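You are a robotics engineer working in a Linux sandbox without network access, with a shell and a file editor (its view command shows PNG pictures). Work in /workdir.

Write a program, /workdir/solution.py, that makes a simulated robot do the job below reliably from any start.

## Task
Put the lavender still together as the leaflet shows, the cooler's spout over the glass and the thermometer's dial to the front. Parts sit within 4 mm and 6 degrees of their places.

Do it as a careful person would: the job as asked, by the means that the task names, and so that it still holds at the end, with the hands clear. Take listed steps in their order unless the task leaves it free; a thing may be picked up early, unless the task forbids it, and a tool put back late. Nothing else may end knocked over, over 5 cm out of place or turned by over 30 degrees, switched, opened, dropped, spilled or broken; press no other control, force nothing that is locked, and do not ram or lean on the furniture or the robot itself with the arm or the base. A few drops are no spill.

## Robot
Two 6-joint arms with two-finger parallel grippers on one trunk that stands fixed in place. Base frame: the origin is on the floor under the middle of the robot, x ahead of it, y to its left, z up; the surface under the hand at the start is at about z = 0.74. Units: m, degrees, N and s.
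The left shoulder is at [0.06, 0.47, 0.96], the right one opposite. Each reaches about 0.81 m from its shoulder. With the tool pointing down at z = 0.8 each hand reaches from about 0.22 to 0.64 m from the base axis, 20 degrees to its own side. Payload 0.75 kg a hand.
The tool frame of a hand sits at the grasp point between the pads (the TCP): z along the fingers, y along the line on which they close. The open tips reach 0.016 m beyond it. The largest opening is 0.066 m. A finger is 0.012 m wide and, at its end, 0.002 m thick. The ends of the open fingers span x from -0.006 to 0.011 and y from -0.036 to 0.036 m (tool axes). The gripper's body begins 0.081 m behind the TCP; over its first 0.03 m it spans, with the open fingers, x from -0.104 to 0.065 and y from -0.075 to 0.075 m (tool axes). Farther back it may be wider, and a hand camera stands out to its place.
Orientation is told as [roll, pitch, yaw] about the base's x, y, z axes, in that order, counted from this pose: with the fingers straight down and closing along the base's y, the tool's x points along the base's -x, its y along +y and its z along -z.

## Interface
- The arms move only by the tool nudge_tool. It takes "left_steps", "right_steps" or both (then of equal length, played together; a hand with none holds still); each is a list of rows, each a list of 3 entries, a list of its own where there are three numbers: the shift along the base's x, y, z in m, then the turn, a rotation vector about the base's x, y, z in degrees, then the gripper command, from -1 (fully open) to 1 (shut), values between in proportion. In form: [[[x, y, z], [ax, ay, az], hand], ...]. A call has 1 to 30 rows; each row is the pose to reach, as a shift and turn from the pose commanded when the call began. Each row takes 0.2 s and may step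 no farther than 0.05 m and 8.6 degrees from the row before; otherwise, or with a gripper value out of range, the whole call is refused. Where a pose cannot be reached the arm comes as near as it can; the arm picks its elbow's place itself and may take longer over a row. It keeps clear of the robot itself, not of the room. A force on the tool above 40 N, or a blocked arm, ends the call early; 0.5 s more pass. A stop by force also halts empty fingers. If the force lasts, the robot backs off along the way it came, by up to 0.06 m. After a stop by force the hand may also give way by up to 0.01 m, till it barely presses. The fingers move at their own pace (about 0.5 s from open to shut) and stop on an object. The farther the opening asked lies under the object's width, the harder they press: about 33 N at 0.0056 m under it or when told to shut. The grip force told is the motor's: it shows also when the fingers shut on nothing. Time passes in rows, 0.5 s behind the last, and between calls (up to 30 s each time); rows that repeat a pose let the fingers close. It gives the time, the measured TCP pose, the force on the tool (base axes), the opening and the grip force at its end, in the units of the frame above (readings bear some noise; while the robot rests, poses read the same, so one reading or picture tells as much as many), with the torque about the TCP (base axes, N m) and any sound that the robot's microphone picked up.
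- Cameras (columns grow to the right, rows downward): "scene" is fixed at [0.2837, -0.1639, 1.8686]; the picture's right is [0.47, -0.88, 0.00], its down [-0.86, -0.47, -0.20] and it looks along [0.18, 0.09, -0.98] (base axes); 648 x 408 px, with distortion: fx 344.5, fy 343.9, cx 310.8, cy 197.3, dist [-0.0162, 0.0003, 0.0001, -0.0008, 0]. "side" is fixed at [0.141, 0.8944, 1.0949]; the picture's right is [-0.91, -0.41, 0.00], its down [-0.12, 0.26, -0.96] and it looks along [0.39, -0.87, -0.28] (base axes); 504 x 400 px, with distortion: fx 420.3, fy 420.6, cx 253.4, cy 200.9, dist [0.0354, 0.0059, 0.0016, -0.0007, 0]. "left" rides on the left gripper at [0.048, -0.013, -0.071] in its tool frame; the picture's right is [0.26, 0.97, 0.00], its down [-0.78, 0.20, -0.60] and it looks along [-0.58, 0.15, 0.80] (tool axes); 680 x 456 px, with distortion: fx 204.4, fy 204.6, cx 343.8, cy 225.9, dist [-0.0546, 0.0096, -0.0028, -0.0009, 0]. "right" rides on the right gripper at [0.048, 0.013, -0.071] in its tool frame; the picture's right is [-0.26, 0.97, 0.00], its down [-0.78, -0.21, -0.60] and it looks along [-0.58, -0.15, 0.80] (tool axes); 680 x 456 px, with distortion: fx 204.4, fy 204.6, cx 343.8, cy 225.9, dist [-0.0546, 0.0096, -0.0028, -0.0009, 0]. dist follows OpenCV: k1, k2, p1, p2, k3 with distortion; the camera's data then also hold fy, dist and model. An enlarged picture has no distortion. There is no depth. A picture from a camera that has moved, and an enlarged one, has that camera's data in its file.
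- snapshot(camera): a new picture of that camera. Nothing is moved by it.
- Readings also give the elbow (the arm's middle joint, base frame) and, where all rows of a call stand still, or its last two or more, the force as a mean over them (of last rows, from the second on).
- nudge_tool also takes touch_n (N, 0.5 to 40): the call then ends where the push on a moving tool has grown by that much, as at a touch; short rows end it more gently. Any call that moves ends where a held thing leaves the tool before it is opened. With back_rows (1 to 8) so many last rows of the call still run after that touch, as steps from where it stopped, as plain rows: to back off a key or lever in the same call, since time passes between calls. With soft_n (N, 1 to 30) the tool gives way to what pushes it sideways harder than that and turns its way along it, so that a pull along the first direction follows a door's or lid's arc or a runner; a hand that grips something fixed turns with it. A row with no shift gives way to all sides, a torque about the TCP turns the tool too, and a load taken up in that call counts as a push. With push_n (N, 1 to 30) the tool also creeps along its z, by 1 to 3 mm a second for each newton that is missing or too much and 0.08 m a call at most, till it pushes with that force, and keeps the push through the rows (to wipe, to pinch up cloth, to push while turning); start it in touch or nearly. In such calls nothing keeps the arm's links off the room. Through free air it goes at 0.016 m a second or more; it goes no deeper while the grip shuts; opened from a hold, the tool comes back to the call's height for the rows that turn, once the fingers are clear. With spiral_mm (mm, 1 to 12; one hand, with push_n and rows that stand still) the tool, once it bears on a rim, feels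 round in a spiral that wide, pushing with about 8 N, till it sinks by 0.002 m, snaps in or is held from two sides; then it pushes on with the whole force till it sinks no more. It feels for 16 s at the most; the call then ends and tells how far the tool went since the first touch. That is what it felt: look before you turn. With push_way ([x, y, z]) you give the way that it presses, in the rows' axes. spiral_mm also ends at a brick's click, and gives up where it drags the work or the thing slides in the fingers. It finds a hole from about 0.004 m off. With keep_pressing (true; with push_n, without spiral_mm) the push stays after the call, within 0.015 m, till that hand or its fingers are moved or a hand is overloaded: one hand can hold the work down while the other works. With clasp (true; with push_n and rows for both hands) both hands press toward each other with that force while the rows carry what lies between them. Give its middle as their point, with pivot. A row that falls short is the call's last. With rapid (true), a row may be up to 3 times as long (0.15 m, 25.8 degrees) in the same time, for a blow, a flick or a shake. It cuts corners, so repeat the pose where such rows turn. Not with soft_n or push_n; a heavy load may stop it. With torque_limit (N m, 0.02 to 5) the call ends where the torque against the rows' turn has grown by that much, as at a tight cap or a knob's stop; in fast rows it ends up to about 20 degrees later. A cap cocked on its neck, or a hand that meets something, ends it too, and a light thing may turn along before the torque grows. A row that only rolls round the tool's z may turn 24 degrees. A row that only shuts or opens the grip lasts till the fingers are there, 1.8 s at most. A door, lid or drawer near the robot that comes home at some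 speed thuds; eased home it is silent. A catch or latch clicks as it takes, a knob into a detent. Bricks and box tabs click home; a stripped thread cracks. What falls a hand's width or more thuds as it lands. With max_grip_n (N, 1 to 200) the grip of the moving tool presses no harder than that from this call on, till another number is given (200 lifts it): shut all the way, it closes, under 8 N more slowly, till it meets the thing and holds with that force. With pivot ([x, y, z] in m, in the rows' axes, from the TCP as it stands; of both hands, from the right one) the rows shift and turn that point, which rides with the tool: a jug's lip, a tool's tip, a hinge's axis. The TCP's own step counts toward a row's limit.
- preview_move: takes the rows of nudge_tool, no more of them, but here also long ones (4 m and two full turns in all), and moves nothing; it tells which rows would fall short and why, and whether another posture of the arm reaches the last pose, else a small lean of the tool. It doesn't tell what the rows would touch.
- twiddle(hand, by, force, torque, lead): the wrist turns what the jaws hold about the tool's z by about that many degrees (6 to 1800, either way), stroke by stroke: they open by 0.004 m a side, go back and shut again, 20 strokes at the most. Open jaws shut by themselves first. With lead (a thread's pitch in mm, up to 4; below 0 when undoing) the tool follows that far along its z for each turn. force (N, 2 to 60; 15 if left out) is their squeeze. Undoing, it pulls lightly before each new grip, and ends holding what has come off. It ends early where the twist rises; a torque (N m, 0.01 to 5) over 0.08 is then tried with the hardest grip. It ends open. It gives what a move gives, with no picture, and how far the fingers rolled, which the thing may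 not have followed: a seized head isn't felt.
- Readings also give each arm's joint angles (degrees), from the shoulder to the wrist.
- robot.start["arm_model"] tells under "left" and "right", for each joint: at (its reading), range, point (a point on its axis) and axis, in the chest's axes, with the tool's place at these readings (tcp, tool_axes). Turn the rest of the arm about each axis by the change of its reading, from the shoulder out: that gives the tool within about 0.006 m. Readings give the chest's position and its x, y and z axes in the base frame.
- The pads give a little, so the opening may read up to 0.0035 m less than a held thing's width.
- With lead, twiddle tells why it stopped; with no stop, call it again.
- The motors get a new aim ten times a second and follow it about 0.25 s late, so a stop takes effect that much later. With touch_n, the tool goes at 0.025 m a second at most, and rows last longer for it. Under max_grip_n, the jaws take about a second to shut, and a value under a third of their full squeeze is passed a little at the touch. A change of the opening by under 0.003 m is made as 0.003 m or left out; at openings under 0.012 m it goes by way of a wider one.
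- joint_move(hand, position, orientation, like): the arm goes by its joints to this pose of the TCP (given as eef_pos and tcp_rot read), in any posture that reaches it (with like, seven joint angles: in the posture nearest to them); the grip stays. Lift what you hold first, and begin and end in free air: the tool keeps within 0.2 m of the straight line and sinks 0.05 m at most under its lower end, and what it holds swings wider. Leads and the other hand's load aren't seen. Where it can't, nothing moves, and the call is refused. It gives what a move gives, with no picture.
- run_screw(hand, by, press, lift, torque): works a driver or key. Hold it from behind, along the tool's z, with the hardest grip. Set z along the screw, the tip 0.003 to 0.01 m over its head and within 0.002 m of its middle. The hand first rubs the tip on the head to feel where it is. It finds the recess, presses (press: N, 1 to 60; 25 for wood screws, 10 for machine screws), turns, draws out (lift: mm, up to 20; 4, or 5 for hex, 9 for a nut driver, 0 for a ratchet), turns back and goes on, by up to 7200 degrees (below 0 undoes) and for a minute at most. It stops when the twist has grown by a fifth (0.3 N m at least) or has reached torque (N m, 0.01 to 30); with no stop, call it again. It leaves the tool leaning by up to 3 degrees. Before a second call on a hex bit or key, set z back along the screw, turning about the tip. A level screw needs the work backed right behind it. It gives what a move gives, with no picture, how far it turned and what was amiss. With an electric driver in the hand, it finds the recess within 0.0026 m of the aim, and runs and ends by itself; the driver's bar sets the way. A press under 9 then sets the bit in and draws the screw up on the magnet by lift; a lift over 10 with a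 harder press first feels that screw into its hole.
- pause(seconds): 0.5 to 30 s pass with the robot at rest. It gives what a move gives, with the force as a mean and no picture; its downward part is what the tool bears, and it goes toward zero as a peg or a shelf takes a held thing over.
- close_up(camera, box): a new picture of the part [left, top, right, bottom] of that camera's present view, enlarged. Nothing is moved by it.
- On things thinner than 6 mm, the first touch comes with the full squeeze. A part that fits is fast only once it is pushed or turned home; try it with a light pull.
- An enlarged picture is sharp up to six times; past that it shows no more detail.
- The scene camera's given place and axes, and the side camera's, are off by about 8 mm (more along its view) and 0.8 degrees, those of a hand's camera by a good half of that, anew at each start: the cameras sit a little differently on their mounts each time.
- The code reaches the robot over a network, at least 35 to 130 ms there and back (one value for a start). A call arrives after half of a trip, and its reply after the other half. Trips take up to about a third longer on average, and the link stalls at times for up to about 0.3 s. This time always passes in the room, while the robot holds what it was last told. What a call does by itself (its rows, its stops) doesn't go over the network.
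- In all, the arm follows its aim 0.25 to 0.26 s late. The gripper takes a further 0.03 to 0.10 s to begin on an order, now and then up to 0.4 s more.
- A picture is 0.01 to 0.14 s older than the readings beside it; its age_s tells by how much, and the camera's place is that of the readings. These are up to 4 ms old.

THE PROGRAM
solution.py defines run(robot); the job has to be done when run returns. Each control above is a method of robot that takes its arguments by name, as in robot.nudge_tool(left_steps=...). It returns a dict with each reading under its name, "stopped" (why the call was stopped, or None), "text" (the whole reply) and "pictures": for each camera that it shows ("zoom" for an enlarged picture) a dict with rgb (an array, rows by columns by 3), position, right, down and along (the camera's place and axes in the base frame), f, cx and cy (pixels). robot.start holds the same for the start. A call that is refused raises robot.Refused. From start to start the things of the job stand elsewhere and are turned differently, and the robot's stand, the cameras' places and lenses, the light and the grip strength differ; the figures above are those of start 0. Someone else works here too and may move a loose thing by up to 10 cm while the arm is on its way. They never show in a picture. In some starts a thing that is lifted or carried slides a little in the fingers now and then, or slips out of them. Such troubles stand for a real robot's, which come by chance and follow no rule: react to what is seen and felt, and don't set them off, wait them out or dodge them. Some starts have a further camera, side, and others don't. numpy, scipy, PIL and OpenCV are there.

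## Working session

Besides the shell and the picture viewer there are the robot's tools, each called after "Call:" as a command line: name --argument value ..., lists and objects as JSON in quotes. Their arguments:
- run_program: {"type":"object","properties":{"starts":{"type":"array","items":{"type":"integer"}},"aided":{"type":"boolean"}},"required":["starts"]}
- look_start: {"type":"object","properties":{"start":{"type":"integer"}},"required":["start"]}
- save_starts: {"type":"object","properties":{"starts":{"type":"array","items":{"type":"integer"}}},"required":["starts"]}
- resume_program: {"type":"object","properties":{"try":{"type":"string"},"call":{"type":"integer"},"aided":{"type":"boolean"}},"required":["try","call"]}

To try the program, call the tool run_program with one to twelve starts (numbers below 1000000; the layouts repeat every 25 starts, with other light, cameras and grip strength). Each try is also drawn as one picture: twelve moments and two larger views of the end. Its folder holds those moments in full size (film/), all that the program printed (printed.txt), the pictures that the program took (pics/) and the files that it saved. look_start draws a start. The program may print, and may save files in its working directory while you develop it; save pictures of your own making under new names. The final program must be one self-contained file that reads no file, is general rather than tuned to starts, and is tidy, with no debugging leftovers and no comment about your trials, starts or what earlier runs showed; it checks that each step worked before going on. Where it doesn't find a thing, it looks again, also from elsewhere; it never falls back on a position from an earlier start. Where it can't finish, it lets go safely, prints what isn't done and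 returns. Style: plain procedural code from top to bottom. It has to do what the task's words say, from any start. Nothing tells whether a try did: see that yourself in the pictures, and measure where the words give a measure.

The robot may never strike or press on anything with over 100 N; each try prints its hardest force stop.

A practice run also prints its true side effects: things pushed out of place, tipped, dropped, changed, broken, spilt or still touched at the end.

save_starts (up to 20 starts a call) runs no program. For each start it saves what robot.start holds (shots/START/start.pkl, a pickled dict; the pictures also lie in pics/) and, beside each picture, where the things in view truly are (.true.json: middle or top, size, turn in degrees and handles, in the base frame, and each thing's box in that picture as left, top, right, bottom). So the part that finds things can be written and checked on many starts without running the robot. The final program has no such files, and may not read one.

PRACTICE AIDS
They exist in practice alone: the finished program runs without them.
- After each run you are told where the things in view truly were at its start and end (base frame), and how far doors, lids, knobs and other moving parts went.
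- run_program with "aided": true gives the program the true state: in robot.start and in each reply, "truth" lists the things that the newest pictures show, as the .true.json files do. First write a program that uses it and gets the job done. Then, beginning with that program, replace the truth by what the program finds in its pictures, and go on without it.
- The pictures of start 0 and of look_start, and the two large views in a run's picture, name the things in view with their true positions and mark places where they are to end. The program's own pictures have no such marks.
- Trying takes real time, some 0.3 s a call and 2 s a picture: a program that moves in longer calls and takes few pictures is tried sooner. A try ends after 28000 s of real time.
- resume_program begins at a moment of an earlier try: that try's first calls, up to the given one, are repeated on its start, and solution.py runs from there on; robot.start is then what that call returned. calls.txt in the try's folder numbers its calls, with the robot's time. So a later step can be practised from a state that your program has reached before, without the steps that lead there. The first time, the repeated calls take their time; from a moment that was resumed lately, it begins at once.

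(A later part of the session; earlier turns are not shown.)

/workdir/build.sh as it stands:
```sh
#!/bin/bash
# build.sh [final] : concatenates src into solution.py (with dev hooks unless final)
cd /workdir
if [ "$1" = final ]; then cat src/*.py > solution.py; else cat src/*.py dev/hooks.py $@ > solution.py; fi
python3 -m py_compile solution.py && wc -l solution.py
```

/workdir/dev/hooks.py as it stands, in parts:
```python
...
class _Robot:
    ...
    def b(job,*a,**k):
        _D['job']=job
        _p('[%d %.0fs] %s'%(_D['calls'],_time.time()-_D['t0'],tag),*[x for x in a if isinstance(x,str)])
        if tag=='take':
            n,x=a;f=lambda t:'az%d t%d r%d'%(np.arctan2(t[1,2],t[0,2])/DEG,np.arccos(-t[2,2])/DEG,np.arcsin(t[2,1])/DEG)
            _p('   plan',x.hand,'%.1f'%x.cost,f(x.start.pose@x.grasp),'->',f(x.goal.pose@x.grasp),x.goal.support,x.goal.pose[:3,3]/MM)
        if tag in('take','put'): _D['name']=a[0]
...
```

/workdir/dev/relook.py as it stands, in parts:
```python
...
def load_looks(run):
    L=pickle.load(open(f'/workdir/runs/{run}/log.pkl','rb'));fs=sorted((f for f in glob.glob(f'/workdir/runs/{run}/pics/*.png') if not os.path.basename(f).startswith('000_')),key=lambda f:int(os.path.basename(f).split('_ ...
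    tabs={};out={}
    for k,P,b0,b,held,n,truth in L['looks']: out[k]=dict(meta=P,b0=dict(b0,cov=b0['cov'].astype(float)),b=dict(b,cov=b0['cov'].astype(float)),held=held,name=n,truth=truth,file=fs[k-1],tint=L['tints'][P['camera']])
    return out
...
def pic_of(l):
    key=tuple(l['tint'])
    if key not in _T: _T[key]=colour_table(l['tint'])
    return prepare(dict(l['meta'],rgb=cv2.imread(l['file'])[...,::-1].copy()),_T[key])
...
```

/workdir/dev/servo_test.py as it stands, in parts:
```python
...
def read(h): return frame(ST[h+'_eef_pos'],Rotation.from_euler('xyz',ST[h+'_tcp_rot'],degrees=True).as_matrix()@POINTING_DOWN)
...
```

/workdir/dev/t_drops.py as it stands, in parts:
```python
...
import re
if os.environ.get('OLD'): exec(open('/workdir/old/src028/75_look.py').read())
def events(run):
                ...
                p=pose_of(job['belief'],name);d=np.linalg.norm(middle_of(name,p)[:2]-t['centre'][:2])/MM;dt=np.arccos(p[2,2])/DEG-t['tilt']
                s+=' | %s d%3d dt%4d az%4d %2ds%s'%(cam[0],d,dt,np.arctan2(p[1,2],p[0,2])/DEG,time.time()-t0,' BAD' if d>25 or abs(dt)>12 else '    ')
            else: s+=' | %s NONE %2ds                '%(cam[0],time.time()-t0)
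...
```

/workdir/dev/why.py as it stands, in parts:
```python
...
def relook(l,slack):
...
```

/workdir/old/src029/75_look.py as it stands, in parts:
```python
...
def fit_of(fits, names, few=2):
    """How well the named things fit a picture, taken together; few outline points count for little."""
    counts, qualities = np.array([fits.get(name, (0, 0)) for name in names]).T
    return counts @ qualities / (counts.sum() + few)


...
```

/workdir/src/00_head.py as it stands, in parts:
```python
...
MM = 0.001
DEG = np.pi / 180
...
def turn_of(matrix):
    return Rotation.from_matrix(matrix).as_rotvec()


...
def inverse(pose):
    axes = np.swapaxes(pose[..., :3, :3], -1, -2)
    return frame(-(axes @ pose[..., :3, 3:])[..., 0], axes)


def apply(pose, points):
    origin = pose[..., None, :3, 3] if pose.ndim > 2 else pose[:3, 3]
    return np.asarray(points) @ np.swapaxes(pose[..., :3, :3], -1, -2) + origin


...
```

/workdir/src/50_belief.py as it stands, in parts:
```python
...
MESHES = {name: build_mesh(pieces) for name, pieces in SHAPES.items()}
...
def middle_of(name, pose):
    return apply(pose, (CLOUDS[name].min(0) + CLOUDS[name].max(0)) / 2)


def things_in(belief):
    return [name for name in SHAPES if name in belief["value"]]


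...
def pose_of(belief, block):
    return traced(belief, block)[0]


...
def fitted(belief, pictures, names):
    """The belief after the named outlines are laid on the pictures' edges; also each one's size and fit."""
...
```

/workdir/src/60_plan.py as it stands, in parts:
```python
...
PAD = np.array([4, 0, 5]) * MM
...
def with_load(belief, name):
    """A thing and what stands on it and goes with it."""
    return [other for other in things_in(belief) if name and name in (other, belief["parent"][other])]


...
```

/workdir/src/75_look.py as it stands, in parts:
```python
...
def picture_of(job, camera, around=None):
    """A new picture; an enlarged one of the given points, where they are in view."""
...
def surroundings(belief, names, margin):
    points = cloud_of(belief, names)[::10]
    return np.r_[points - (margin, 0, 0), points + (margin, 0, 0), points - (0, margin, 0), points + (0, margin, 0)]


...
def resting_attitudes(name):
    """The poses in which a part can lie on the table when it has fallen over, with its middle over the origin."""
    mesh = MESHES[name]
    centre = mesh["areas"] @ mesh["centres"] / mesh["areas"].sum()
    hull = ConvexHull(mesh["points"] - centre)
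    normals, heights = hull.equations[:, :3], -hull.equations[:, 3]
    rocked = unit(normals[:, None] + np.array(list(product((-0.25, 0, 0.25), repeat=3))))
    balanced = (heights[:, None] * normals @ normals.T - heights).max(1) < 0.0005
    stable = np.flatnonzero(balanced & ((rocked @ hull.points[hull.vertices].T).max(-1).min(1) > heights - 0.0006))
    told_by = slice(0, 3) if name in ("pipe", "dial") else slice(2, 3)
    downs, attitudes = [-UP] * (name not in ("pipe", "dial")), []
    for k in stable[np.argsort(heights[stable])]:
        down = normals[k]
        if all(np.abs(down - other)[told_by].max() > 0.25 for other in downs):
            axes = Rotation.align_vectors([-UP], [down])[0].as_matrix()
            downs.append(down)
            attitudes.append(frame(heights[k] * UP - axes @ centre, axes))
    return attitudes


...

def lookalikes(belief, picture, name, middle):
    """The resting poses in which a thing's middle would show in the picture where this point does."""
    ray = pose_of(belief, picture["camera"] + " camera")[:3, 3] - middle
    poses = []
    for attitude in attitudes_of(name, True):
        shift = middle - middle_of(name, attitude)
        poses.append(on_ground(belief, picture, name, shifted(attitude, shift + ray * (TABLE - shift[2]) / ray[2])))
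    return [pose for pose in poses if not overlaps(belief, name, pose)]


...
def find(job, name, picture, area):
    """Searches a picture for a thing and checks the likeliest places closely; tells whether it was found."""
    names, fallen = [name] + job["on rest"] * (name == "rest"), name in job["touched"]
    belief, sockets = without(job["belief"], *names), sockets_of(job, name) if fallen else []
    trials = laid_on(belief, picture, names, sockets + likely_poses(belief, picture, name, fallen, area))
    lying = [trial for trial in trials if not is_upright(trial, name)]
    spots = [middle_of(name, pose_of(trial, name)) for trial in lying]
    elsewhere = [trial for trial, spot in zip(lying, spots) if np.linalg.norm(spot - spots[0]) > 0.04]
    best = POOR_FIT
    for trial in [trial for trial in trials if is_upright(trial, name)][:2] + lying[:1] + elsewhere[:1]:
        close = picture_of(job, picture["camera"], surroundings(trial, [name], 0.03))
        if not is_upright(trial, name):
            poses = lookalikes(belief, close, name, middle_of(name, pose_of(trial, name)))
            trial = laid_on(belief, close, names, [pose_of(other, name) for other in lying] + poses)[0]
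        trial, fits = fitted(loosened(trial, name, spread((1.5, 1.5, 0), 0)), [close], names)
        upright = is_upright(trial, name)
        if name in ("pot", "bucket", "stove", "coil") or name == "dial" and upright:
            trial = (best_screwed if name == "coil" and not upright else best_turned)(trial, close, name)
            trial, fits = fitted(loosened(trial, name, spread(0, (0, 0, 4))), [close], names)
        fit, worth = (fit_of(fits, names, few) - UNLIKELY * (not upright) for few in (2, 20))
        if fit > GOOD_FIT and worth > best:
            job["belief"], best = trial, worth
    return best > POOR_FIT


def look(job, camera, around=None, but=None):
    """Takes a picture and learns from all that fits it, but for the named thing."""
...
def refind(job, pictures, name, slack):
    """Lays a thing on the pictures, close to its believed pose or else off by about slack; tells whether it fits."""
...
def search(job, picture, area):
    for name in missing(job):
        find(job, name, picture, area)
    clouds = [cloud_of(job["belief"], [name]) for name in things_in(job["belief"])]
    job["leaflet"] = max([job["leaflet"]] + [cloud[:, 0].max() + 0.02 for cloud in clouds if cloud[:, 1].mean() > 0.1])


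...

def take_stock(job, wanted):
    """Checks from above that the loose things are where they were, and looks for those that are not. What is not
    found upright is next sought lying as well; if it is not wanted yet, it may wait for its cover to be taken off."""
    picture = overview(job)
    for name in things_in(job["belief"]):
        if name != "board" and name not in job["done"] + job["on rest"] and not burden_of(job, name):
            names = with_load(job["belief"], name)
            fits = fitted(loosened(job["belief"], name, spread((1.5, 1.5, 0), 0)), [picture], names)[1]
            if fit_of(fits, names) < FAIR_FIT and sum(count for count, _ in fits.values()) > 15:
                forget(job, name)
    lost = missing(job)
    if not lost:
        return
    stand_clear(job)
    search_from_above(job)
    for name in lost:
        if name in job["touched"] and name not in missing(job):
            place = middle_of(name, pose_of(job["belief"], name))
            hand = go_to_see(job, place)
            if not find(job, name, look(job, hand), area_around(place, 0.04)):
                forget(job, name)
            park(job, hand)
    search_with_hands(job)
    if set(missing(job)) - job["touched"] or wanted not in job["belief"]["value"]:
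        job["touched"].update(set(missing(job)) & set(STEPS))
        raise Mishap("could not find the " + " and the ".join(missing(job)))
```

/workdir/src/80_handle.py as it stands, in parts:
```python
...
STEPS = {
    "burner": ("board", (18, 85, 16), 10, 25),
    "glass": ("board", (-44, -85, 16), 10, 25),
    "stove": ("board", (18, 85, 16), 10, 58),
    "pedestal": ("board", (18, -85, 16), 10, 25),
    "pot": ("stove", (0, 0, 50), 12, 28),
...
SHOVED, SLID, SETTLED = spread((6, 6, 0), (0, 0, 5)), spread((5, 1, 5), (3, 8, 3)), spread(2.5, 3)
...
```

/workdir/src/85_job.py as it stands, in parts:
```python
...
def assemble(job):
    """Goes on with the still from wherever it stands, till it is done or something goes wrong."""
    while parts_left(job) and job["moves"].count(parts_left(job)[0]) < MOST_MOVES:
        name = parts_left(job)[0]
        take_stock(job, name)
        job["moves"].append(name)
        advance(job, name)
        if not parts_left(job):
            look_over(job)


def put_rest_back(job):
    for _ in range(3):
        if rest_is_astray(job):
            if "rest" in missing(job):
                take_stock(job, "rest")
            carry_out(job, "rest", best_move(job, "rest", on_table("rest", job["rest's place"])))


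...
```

```bash
cd /workdir; python3 - <<'EOF'
def sub(path, a, b):
    s=open(path).read(); assert s.count(a)==1,(path,a,s.count(a)); open(path,'w').write(s.replace(a,b))
sub('src/75_look.py','def take_stock(job, wanted):','def take_stock(job, needed):')
sub('src/75_look.py','if it is not wanted yet','if it is not needed yet')
sub('src/75_look.py','''or wanted not in job["belief"]["value"]:''','''or set(needed) - set(things_in(job["belief"])):''')
sub('src/85_job.py','''        take_stock(job, name)
''','''        take_stock(job, list(STEPS)[:1 + max(map(list(STEPS).index, job["done"] + [name]))])
''')
sub('src/85_job.py','take_stock(job, "rest")','take_stock(job, ["rest"])')
sub('dev/t_drops.py',"if os.environ.get('OLD')","if os.environ.get('OLDLOOK')")
sub('dev/t_drops.py',"d>25 or abs(dt)>12 else '    ')","d>25 or abs(dt)>12 else '    ')+' q%.2f'%fit_of(fitted(job['belief'],[picture_of(job,cam,surroundings(job['belief'],[name],.03))],[name])[1],[name])")
EOF
cat > dev/t_refind.py <<'EOF'
# replays the in-hand refinds of logged runs that failed or fitted poorly
exec(open('/workdir/dev/relook.py').read().split("if __name__")[0])
import re
for run in sys.argv[1:]:
    run=os.path.basename(run);lines=open(f'/workdir/runs/{run}/log.txt').read().split('\n');L=None;count=0
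    for i,s in enumerate(lines):
        m=re.search(r'refind( FAILED)? \d+ near ([\d.]+) far ([\d.]+).*inhand',s)
        if m and max(float(m.group(2)),float(m.group(3)))<.47 and count<4:
            L=L or load_looks(run);count+=1
            ks=[int(x.group(1)) for x in (re.match(r' *look(\d+)',lines[i-j]) for j in (2,1)) if x]
            l=L[ks[-1]];name=next(v for v in l['held'].values() if v);b=L[ks[0]]['b0']
            P=[pic_of(L[k]) for k in ks]
            for p in P: b=fitted(b,[p],[n for n in things_in(b) if n not in with_load(b,name)])[0]
            job={'belief':b,'held':l['held']};t=time.time();ok=refind(job,P,name,SLID)
            d=job['belief']['value'][name]@inverse(b['value'][name]);q=fit_of(fitted(job['belief'],P,[name])[1],[name])
            print(run,ks,name,'was',m.group(2),m.group(3),'now',ok,'%.2f'%q,(apply(d,PAD)-PAD)/MM,turn_of(d[:3,:3])/DEG,'tilt %.0f true %s'%(np.arccos(pose_of(job['belief'],name)[2,2])/DEG,l['truth'].get(name,{}).get('tilt')),'%.0fs'%(time.time()-t),flush=True)
EOF
./build.sh; (timeout 560 python3 dev/t_refind.py runs/029_start* > v/f1.txt 2>&1; OLD=1 timeout 300 python3 dev/t_refind.py runs/028_start* runs/023_start* >> v/f1.txt 2>&1) & (timeout 560 python3 dev/t_drops.py 029_start86 029_start87 029_start89 > v/f2.txt 2>&1;  OLD=1 timeout 300 python3 dev/t_drops.py 028_start77 028_start81 >> v/f2.txt 2>&1); wait; cut -c1-200 v/f1.txt v/f2.txt
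```

```text
2105 solution.py
029_start86 [484, 485] sieve was 0.35 0.33 now False 0.34 [ 0. -0.  0.] [0. 0. 0.] tilt 0 true 1 5s
029_start88 [44, 45] burner was 0.44 0.45 now True 0.44 [-0.11 -0.01 -0.12] [ 0.06  0.22 -0.04] tilt 0 true 1 4s
029_start88 [377, 378] sieve was 0.35 0.35 now False 0.35 [0. 0. 0.] [0. 0. 0.] tilt 1 true 1 5s
029_start88 [410, 411] pipe was 0.11 0.13 now True 0.72 [-9.25 -1.28 11.55] [17.41 46.21 14.96] tilt 40 true 40 6s
029_start88 [412, 413] pipe was 0.12 0.12 now True 0.73 [-9.28 -1.32 11.8 ] [17.43 46.19 14.97] tilt 40 true 40 6s
029_start89 [268, 269] sieve was 0.33 0.36 now False 0.32 [-0.  0.  0.] [0. 0. 0.] tilt 0 true 1 5s
028_start74 [249, 250] sieve was 0.42 0.40 now True 0.40 [-0.05 -0.07  0.55] [-0.32  0.53  0.17] tilt 1 true 0 4s
028_start75 [199, 200] sieve was 0.44 0.40 now True 0.41 [-0.04  0.04  0.49] [-0.17  0.67  0.04] tilt 1 true 0 5s
028_start75 [293, 294] coil was 0.42 0.41 now True 0.42 [-0.19 -0.05  0.3 ] [-0.31  1.35  0.41] tilt 1 true 1 6s
028_start76 [43, 44] burner was 0.46 0.44 now True 0.47 [-0.03 -0.01 -0.27] [-0.08  0.33  0.02] tilt 0 true 0 0s
028_start76 [240, 241] sieve was 0.30 0.34 now False 0.29 [ 0.  0. -0.] [0. 0. 0.] tilt 0 true 1 4s
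028_start77 [189] coil was 0.20 0.17 now True 0.78 [ 2.83 -0.45 -3.67] [  0.25 -25.38   0.46] tilt 65 true 65 4s
028_start77 [190] coil was 0.22 0.14 now True 0.78 [ 2.73 -0.21 -3.56] [  1.64 -25.41   0.61] tilt 65 true 65 0s
028_start77 [191] coil was 0.18 0.28 now True 0.75 [ 3.08 -0.41 -4.06] [  2.24 -28.78   1.11] tilt 61 true 61 5s
028_start77 [192] coil was 0.24 0.20 now True 0.75 [ 3.05 -0.44 -4.02] [  2.54 -28.75   1.2 ] tilt 61 true 61 4s
028_start78 [249, 250] sieve was 0.37 0.37 now True 0.37 [-0.04 -0.06  0.14] [ 0.01  1.31 -0.  ] tilt 1 true 1 5s
028_start79 [264, 265] sieve was 0.42 0.42 now True 0.45 [ 0.02 -0.09  0.49] [-0.11  1.31  0.06] tilt 1 true 0 5s
028_start82 [261, 262] sieve was 0.34 0.36 now False 0.36 [0. 0. 0.] [0. 0. 0.] tilt 0 true 0 5s
028_start83 [191] coil was 0.21 0.38 now True 0.68 [ 1.14  0.12 -0.93] [ -0.59 -23.39   1.36] tilt 68 true 67 5s
028_start83 [236, 237] sieve was 0.40 0.39 now True 0.41 [ 0.09 -0.12  0.46] [-0.15  1.49  0.11] tilt 1 true 0 5s
028_start84 [222, 223] sieve was 0.33 0.34 now False 0.34 [-0. -0. -0.] [0. 0. 0.] tilt 0 true 1 5s
028_start85 [226, 227] sieve was 0.37 0.25 now True 0.36 [-0.06  0.01  0.51] [-0.12  0.93  0.06] tilt 1 true 1 5s
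023_start30 [207, 208] sieve was 0.36 0.35 now True 0.36 [ 0.05 -0.05  0.44] [-0.02  0.94 -0.  ] tilt 1 true 0 5s
023_start33 [185, 186] sieve was 0.38 0.39 now True 0.38 [-0.26 -0.16  0.51] [-0.29  0.73  0.17] tilt 1 true 0 5s
023_start39 [185, 186] sieve was 0.38 0.37 now True 0.38 [-0.41  0.05  1.16] [-0.01  0.75 -0.01] tilt 1 true 1 5s
023_start40 [199, 200] coil was 0.40 0.36 now True 0.39 [-0.23 -0.08  0.33] [-0.17  1.51  0.24] tilt 1 true 0 7s
023_start40 [227, 228] sieve was 0.38 0.37 now True 0.40 [-0.09 -0.09  0.73] [-0.11  1.29  0.04] tilt 1 true 1 5s
023_start41 [225, 226] sieve was 0.37 0.38 now True 0.39 [-0.37 -0.05  0.88] [-0.22  0.91  0.12] tilt 1 true 0 5s
023_start42 [237, 238] sieve was 0.30 0.28 now False 0.30 [0. 0. 0.] [0. 0. 0.] tilt 0 true 1 5s
023_start44 [49, 50] burner was 0.42 0.46 now True 0.43 [ 0.14  0.02 -0.5 ] [ 0.08  0.09 -0.03] tilt 0 true 1 4s
023_start44 [64, 65] glass was 0.46 0.46 now True 0.46 [ 0.11  0.04 -0.01] [0.   0.47 0.  ] tilt 0 true 0 1s
023_start44 [191, 192] sieve was 0.32 0.30 now False 0.29 [ 0. -0.  0.] [0. 0. 0.] tilt 0 true 1 5s
023_start45 [186, 187] sieve was 0.38 0.33 now True 0.38 [-0.48  0.    0.4 ] [ 0.16  0.99 -0.08] tilt 0 true 0 5s
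023_start46 [185, 186] sieve was 0.36 0.38 now True 0.36 [-0.02 -0.03  0.5 ] [-0.07  1.55  0.01] tilt 1 true 0 5s
023_start48 [186, 187] sieve was 0.39 0.41 now True 0.39 [-0.07 -0.12  0.17] [-0.18  0.64  0.09] tilt 1 true 0 5s
023_start49 [42, 43] burner was 0.37 0.38 now True 0.40 [-0.05 -0.03 -0.21] [ 0.02  0.1  -0.01] tilt 0 true 0 4s
023_start49 [192, 193] sieve was 0.27 0.29 now False 0.25 [-0. -0. -0.] [0. 0. 0.] tilt 0 true 1 5s
029t86 coil     t 90 | s d  4 dt   0 az 129 14s     q0.81 | r d  3 dt   0 az 129 17s     q0.80
029t87 coil     t 90 | s d  3 dt   0 az  79 14s     q0.72 | r d  2 dt   0 az  79 16s     q0.67
028t77 coil     t 90 | s d  2 dt   0 az  89 14s     q0.80 | r d  3 dt   0 az  89 17s     q0.78
028t77 coil     t 90 | s d  4 dt   0 az  46 15s     q0.76 | l d 40 dt   0 az-133 17s BAD q0.57
028t81 coil     t 90 | s d  2 dt   0 az 174 14s     q0.76 | r d  3 dt   0 az 173 18s     q0.81
```

```bash
cd /workdir; sed "s#^import re#import re\nif os.environ.get('PLAIN'): best_screwed=best_turned#" -i dev/t_drops.py; (PLAIN=1 OLD=1 timeout 400 python3 dev/t_drops.py 028_start77 > v/f1.txt 2>&1) & (OLD=1 timeout 400 python3 dev/t_drops.py 028_start83 028_start75 > v/f2.txt 2>&1; timeout 200 python3 dev/t_drops.py 029_start88 >> v/f2.txt 2>&1); wait; cat v/f1.txt v/f2.txt; grep -n "find coil" runs/028_start77/log.txt | cut -c1-160
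```

```text
028t77 coil     t 90 | s d  3 dt   0 az  89 13s     q0.79 | r d  3 dt   0 az  89 16s     q0.77
028t77 coil     t 90 | s d  1 dt   1 az  46 14s     q0.53 | l d 46 dt   0 az-133 17s BAD q0.51
028t83 pedestal t 90 | s d  8 dt   0 az-130  4s     q0.86 | r d  8 dt   0 az-130  4s     q0.87
028t83 coil     t 90 | s d  7 dt   1 az -25 12s     q0.76 | r d  7 dt   0 az -25 17s     q0.81
028t83 dome     t125 | s d  7 dt   0 az -44  9s     q0.76 | r NONE  0s                
028t75 dial     t 90 | s d  4 dt  -4 az  75 13s     q0.71 | l d  2 dt   0 az  71 12s     q0.74
029t88 coil     t 81 | s d  6 dt   0 az -30 12s     q0.75 | r d  5 dt   0 az -30 15s     q0.80
029t88 pipe     t 90 | s d 12 dt  -1 az   9 15s     q0.82 | r d 10 dt   0 az   9  7s     q0.78
9:   find coil True coil at [ 360.7 -316.     0. ] tilt 0.0 yaw 24 | est-true [-4.3 -4.   0.6] foot 0 tilt 0 yaw 1.0
495:   find coil True coil at [ 452.2 -268.3   28. ] tilt 90.6 yaw 171 | est-true [-2.9 -1.7 -0.5] foot -2 tilt 90 yaw 89.0
498:   find coil True coil at [ 451.3 -268.1   26.8] tilt 89.6 yaw 170 | est-true [-4.  -1.6 -0.8] foot -2 tilt 90 yaw 89.0
555:   find coil True coil at [ 449.7 -273.    28.3] tilt 90.7 yaw 162 | est-true [-5.3 -2.4 -0.3] foot -6 tilt 90 yaw 89.0
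558:   find coil True coil at [ 449.  -272.9   27. ] tilt 89.5 yaw 162 | est-true [-6.1 -2.3 -0.5] foot -6 tilt 90 yaw 89.0
936:   find coil True coil at [332.3  52.2  25.2] tilt 89.9 yaw -15 | est-true [-4.5 -1.8 -2.7] foot -10 tilt 90 yaw 47.0
939:   find coil True coil at [330.9  54.9  29.8] tilt 92.7 yaw 6 | est-true [-4.4 -0.7 -0.7] foot -10 tilt 90 yaw 47.0
1059:   find coil False 
1060:   find coil False 
1061:   find coil False 
1062:   find coil True coil at [349.1  41.2  28.5] tilt 91.6 yaw 68 | est-true [-3.9 -0.8  0.1] foot -7 tilt 90 yaw 50.0
1065:   find coil True coil at [348.7  41.5  25.2] tilt 88.5 yaw 41 | est-true [-5.1  0.2 -0.4] foot -7 tilt 90 yaw 50.0
```

```bash
cd /workdir; python3 - <<'EOF'
def sub(path, a, b):
    s=open(path).read(); assert s.count(a)==1,(path,a,s.count(a)); open(path,'w').write(s.replace(a,b))
sub('src/50_belief.py','''def things_in(belief):''','''def centre_of(name, pose):
    """The centre of a thing's skin."""
    return apply(pose, np.average(MESHES[name]["centres"], 0, MESHES[name]["areas"]))


def things_in(belief):''')
sub('src/75_look.py','''    mesh = MESHES[name]
    centre = mesh["areas"] @ mesh["centres"] / mesh["areas"].sum()
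    hull = ConvexHull(mesh["points"] - centre)
''','''    centre = centre_of(name, np.eye(4))
    hull = ConvexHull(MESHES[name]["points"] - centre)
''')
sub('src/75_look.py','with its middle over the origin','with its centre over the origin')
sub('src/75_look.py','''def lookalikes(belief, picture, name, middle):
    """The resting poses in which a thing's middle would show in the picture where this point does."""
    ray = pose_of(belief, picture["camera"] + " camera")[:3, 3] - middle
''','''def lookalikes(belief, picture, name, centre):
    """The resting poses in which a thing's centre would show in the picture where this point does."""
    ray = pose_of(belief, picture["camera"] + " camera")[:3, 3] - centre
''')
sub('src/75_look.py','shift = middle - middle_of(name, attitude)','shift = centre - centre_of(name, attitude)')
sub('src/75_look.py','lookalikes(belief, close, name, middle_of(name, pose_of(trial, name)))','lookalikes(belief, close, name, centre_of(name, pose_of(trial, name)))')
EOF
(OLD=1 timeout 570 python3 dev/t_drops.py 028_start77 028_start74 028_start75 028_start76 028_start78 028_start79 028_start80 > v/f1.txt 2>&1) & (OLD=1 timeout 400 python3 dev/t_drops.py 028_start8[1-5] $(cd runs; ls -d 028_start8[1-5]) 2>&1 | grep -v "^ \|Trace\|Error" > v/f2.txt; OLD=1 timeout 400 python3 dev/t_drops.py $(cd runs; ls -d 028_start8[1-5]) > v/f2.txt 2>&1; timeout 160 python3 dev/t_drops.py 029_start86 029_start87 029_start88 >> v/f2.txt 2>&1); wait; cat v/f1.txt v/f2.txt
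```

```text
028t77 coil     t 90 | s d  2 dt   0 az  89 13s     q0.80 | r d  3 dt   0 az  89 17s     q0.78
028t77 coil     t 90 | s d  4 dt   0 az  46 15s     q0.75 | l d 40 dt   0 az-133 17s BAD q0.57
028t75 dial     t 90 | s d  4 dt  -4 az  75 11s     q0.71 | l d  3 dt   0 az  72 13s     q0.74
028t76 pedestal t 90 | s d  2 dt   0 az-160  4s     q0.86 | r d  2 dt   0 az-160  4s     q0.87
028t76 dome     t125 | s d  7 dt   0 az  91  9s     q0.74 | l d  8 dt   0 az  91  7s     q0.78
028t79 coil     t 90 | s d  4 dt   0 az-173 15s     q0.79 | r d  4 dt   0 az-174 17s     q0.81
028t80 glass    t 90 | s d  7 dt   0 az 172  3s     q0.78 | r d  8 dt   0 az 172  4s     q0.80
028t81 coil     t 90 | s d  2 dt   0 az 173 13s     q0.76 | r d  3 dt   0 az 173 18s     q0.81
028t82 pedestal t 90 | s d  3 dt   0 az-171  4s     q0.86 | r d  4 dt   0 az-171  3s     q0.87
028t82 column   t 90 | s d 11 dt   0 az 115  5s     q0.79 | l d 11 dt   0 az 115  4s     q0.86
028t83 pedestal t 90 | s d  8 dt   0 az-130  4s     q0.86 | r d  8 dt   0 az-130  4s     q0.87
028t83 coil     t 90 | s d  7 dt   1 az -25 11s     q0.76 | r d  7 dt   0 az -25 15s     q0.81
028t83 dome     t125 | s d  8 dt   0 az -45  9s     q0.78 | r NONE  0s                
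028t84 dial     t 90 | s NONE 18s                 | r d 14 dt   0 az-107 12s     q0.83
028t85 dial     t 90 | s NONE  4s                 | r d  3 dt   0 az  19 14s     q0.76
029t86 coil     t 90 | s d  4 dt   0 az 129 15s     q0.81 | r d  3 dt   0 az 129 15s     q0.80
029t87 coil     t 90 | s d  3 dt   0 az  79 14s     q0.72 | r d  2 dt   0 az  79 16s     q0.67
029t88 coil     t 81 | s d  6 dt   0 az -30 12s     q0.75 | r d  5 dt   0 az -30 15s     q0.79
029t88 pipe     t 90 | s d 12 dt  -1 az   9 15s     q0.82 | r d 10 dt   0 az   9  7s     q0.78
```

```bash
cd /workdir && cat build.sh && ls src dev && ./build.sh final && wc -l solution.py && python3 -m pyflakes solution.py; awk 'length>120' solution.py | wc -l
```

```text
#!/bin/bash
# build.sh [final] : concatenates src into solution.py (with dev hooks unless final)
cd /workdir
if [ "$1" = final ]; then cat src/*.py > solution.py; else cat src/*.py dev/hooks.py $@ > solution.py; fi
python3 -m py_compile solution.py && wc -l solution.py
dev:
ba.py
base.py
coil1.py
coil10.py
coil11.py
coil2.py
coil3.py
coil4.py
coil5.py
coil6.py
coil7.py
coil8.py
coil9.py
coil_looks.pkl
collect.py
collect2.py
collect3.py
colours.pkl
colours_collect.py
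colours_fit.py
dbg22.py
dbg38.py
dbg_find.py
dbg_rest.py
dbg_slip.py
digest.sh
ends.py
fake.py
fingers.py
hooks.py
ident.py
ident2.py
ident_an.py
inject.py
inject2.py
kin0.py
kin1.py
kinerr.pkl
kinerr.py
kinfit.py
kinfit2.py
loc0.pkl
loc10.pkl
loc4.pkl
localize.py
mounts.pkl
nearfar.py
over.py
paint_samples.pkl
quals.py
relook.py
rows22.pkl
sagfit.py
seg.sh
servo_test.py
shapefit.py
shapes_v0.py
shapes_v1.py
shapes_v2_ba.py
shapes_v3.py
slides.py
t_dial.py
t_done.py
t_drops.py
t_fallen.py
t_find.py
t_fit.py
t_laden.py
t_phantom.py
t_pipe.py
t_plan.py
t_refind.py
t_search.py
t_servo.py
t_stage.py
t_stove.py
t_swing.py
t_turn.py
t_turn2.py
view0.py
why.py
wobble.py

src:
00_head.py
10_shapes.py
20_mesh.py
30_match.py
40_arm.py
50_belief.py
60_plan.py
70_move.py
75_look.py
80_handle.py
85_job.py
90_run.py
2025 solution.py
2025 solution.py
0
python3.13: No module named pyflakes
```

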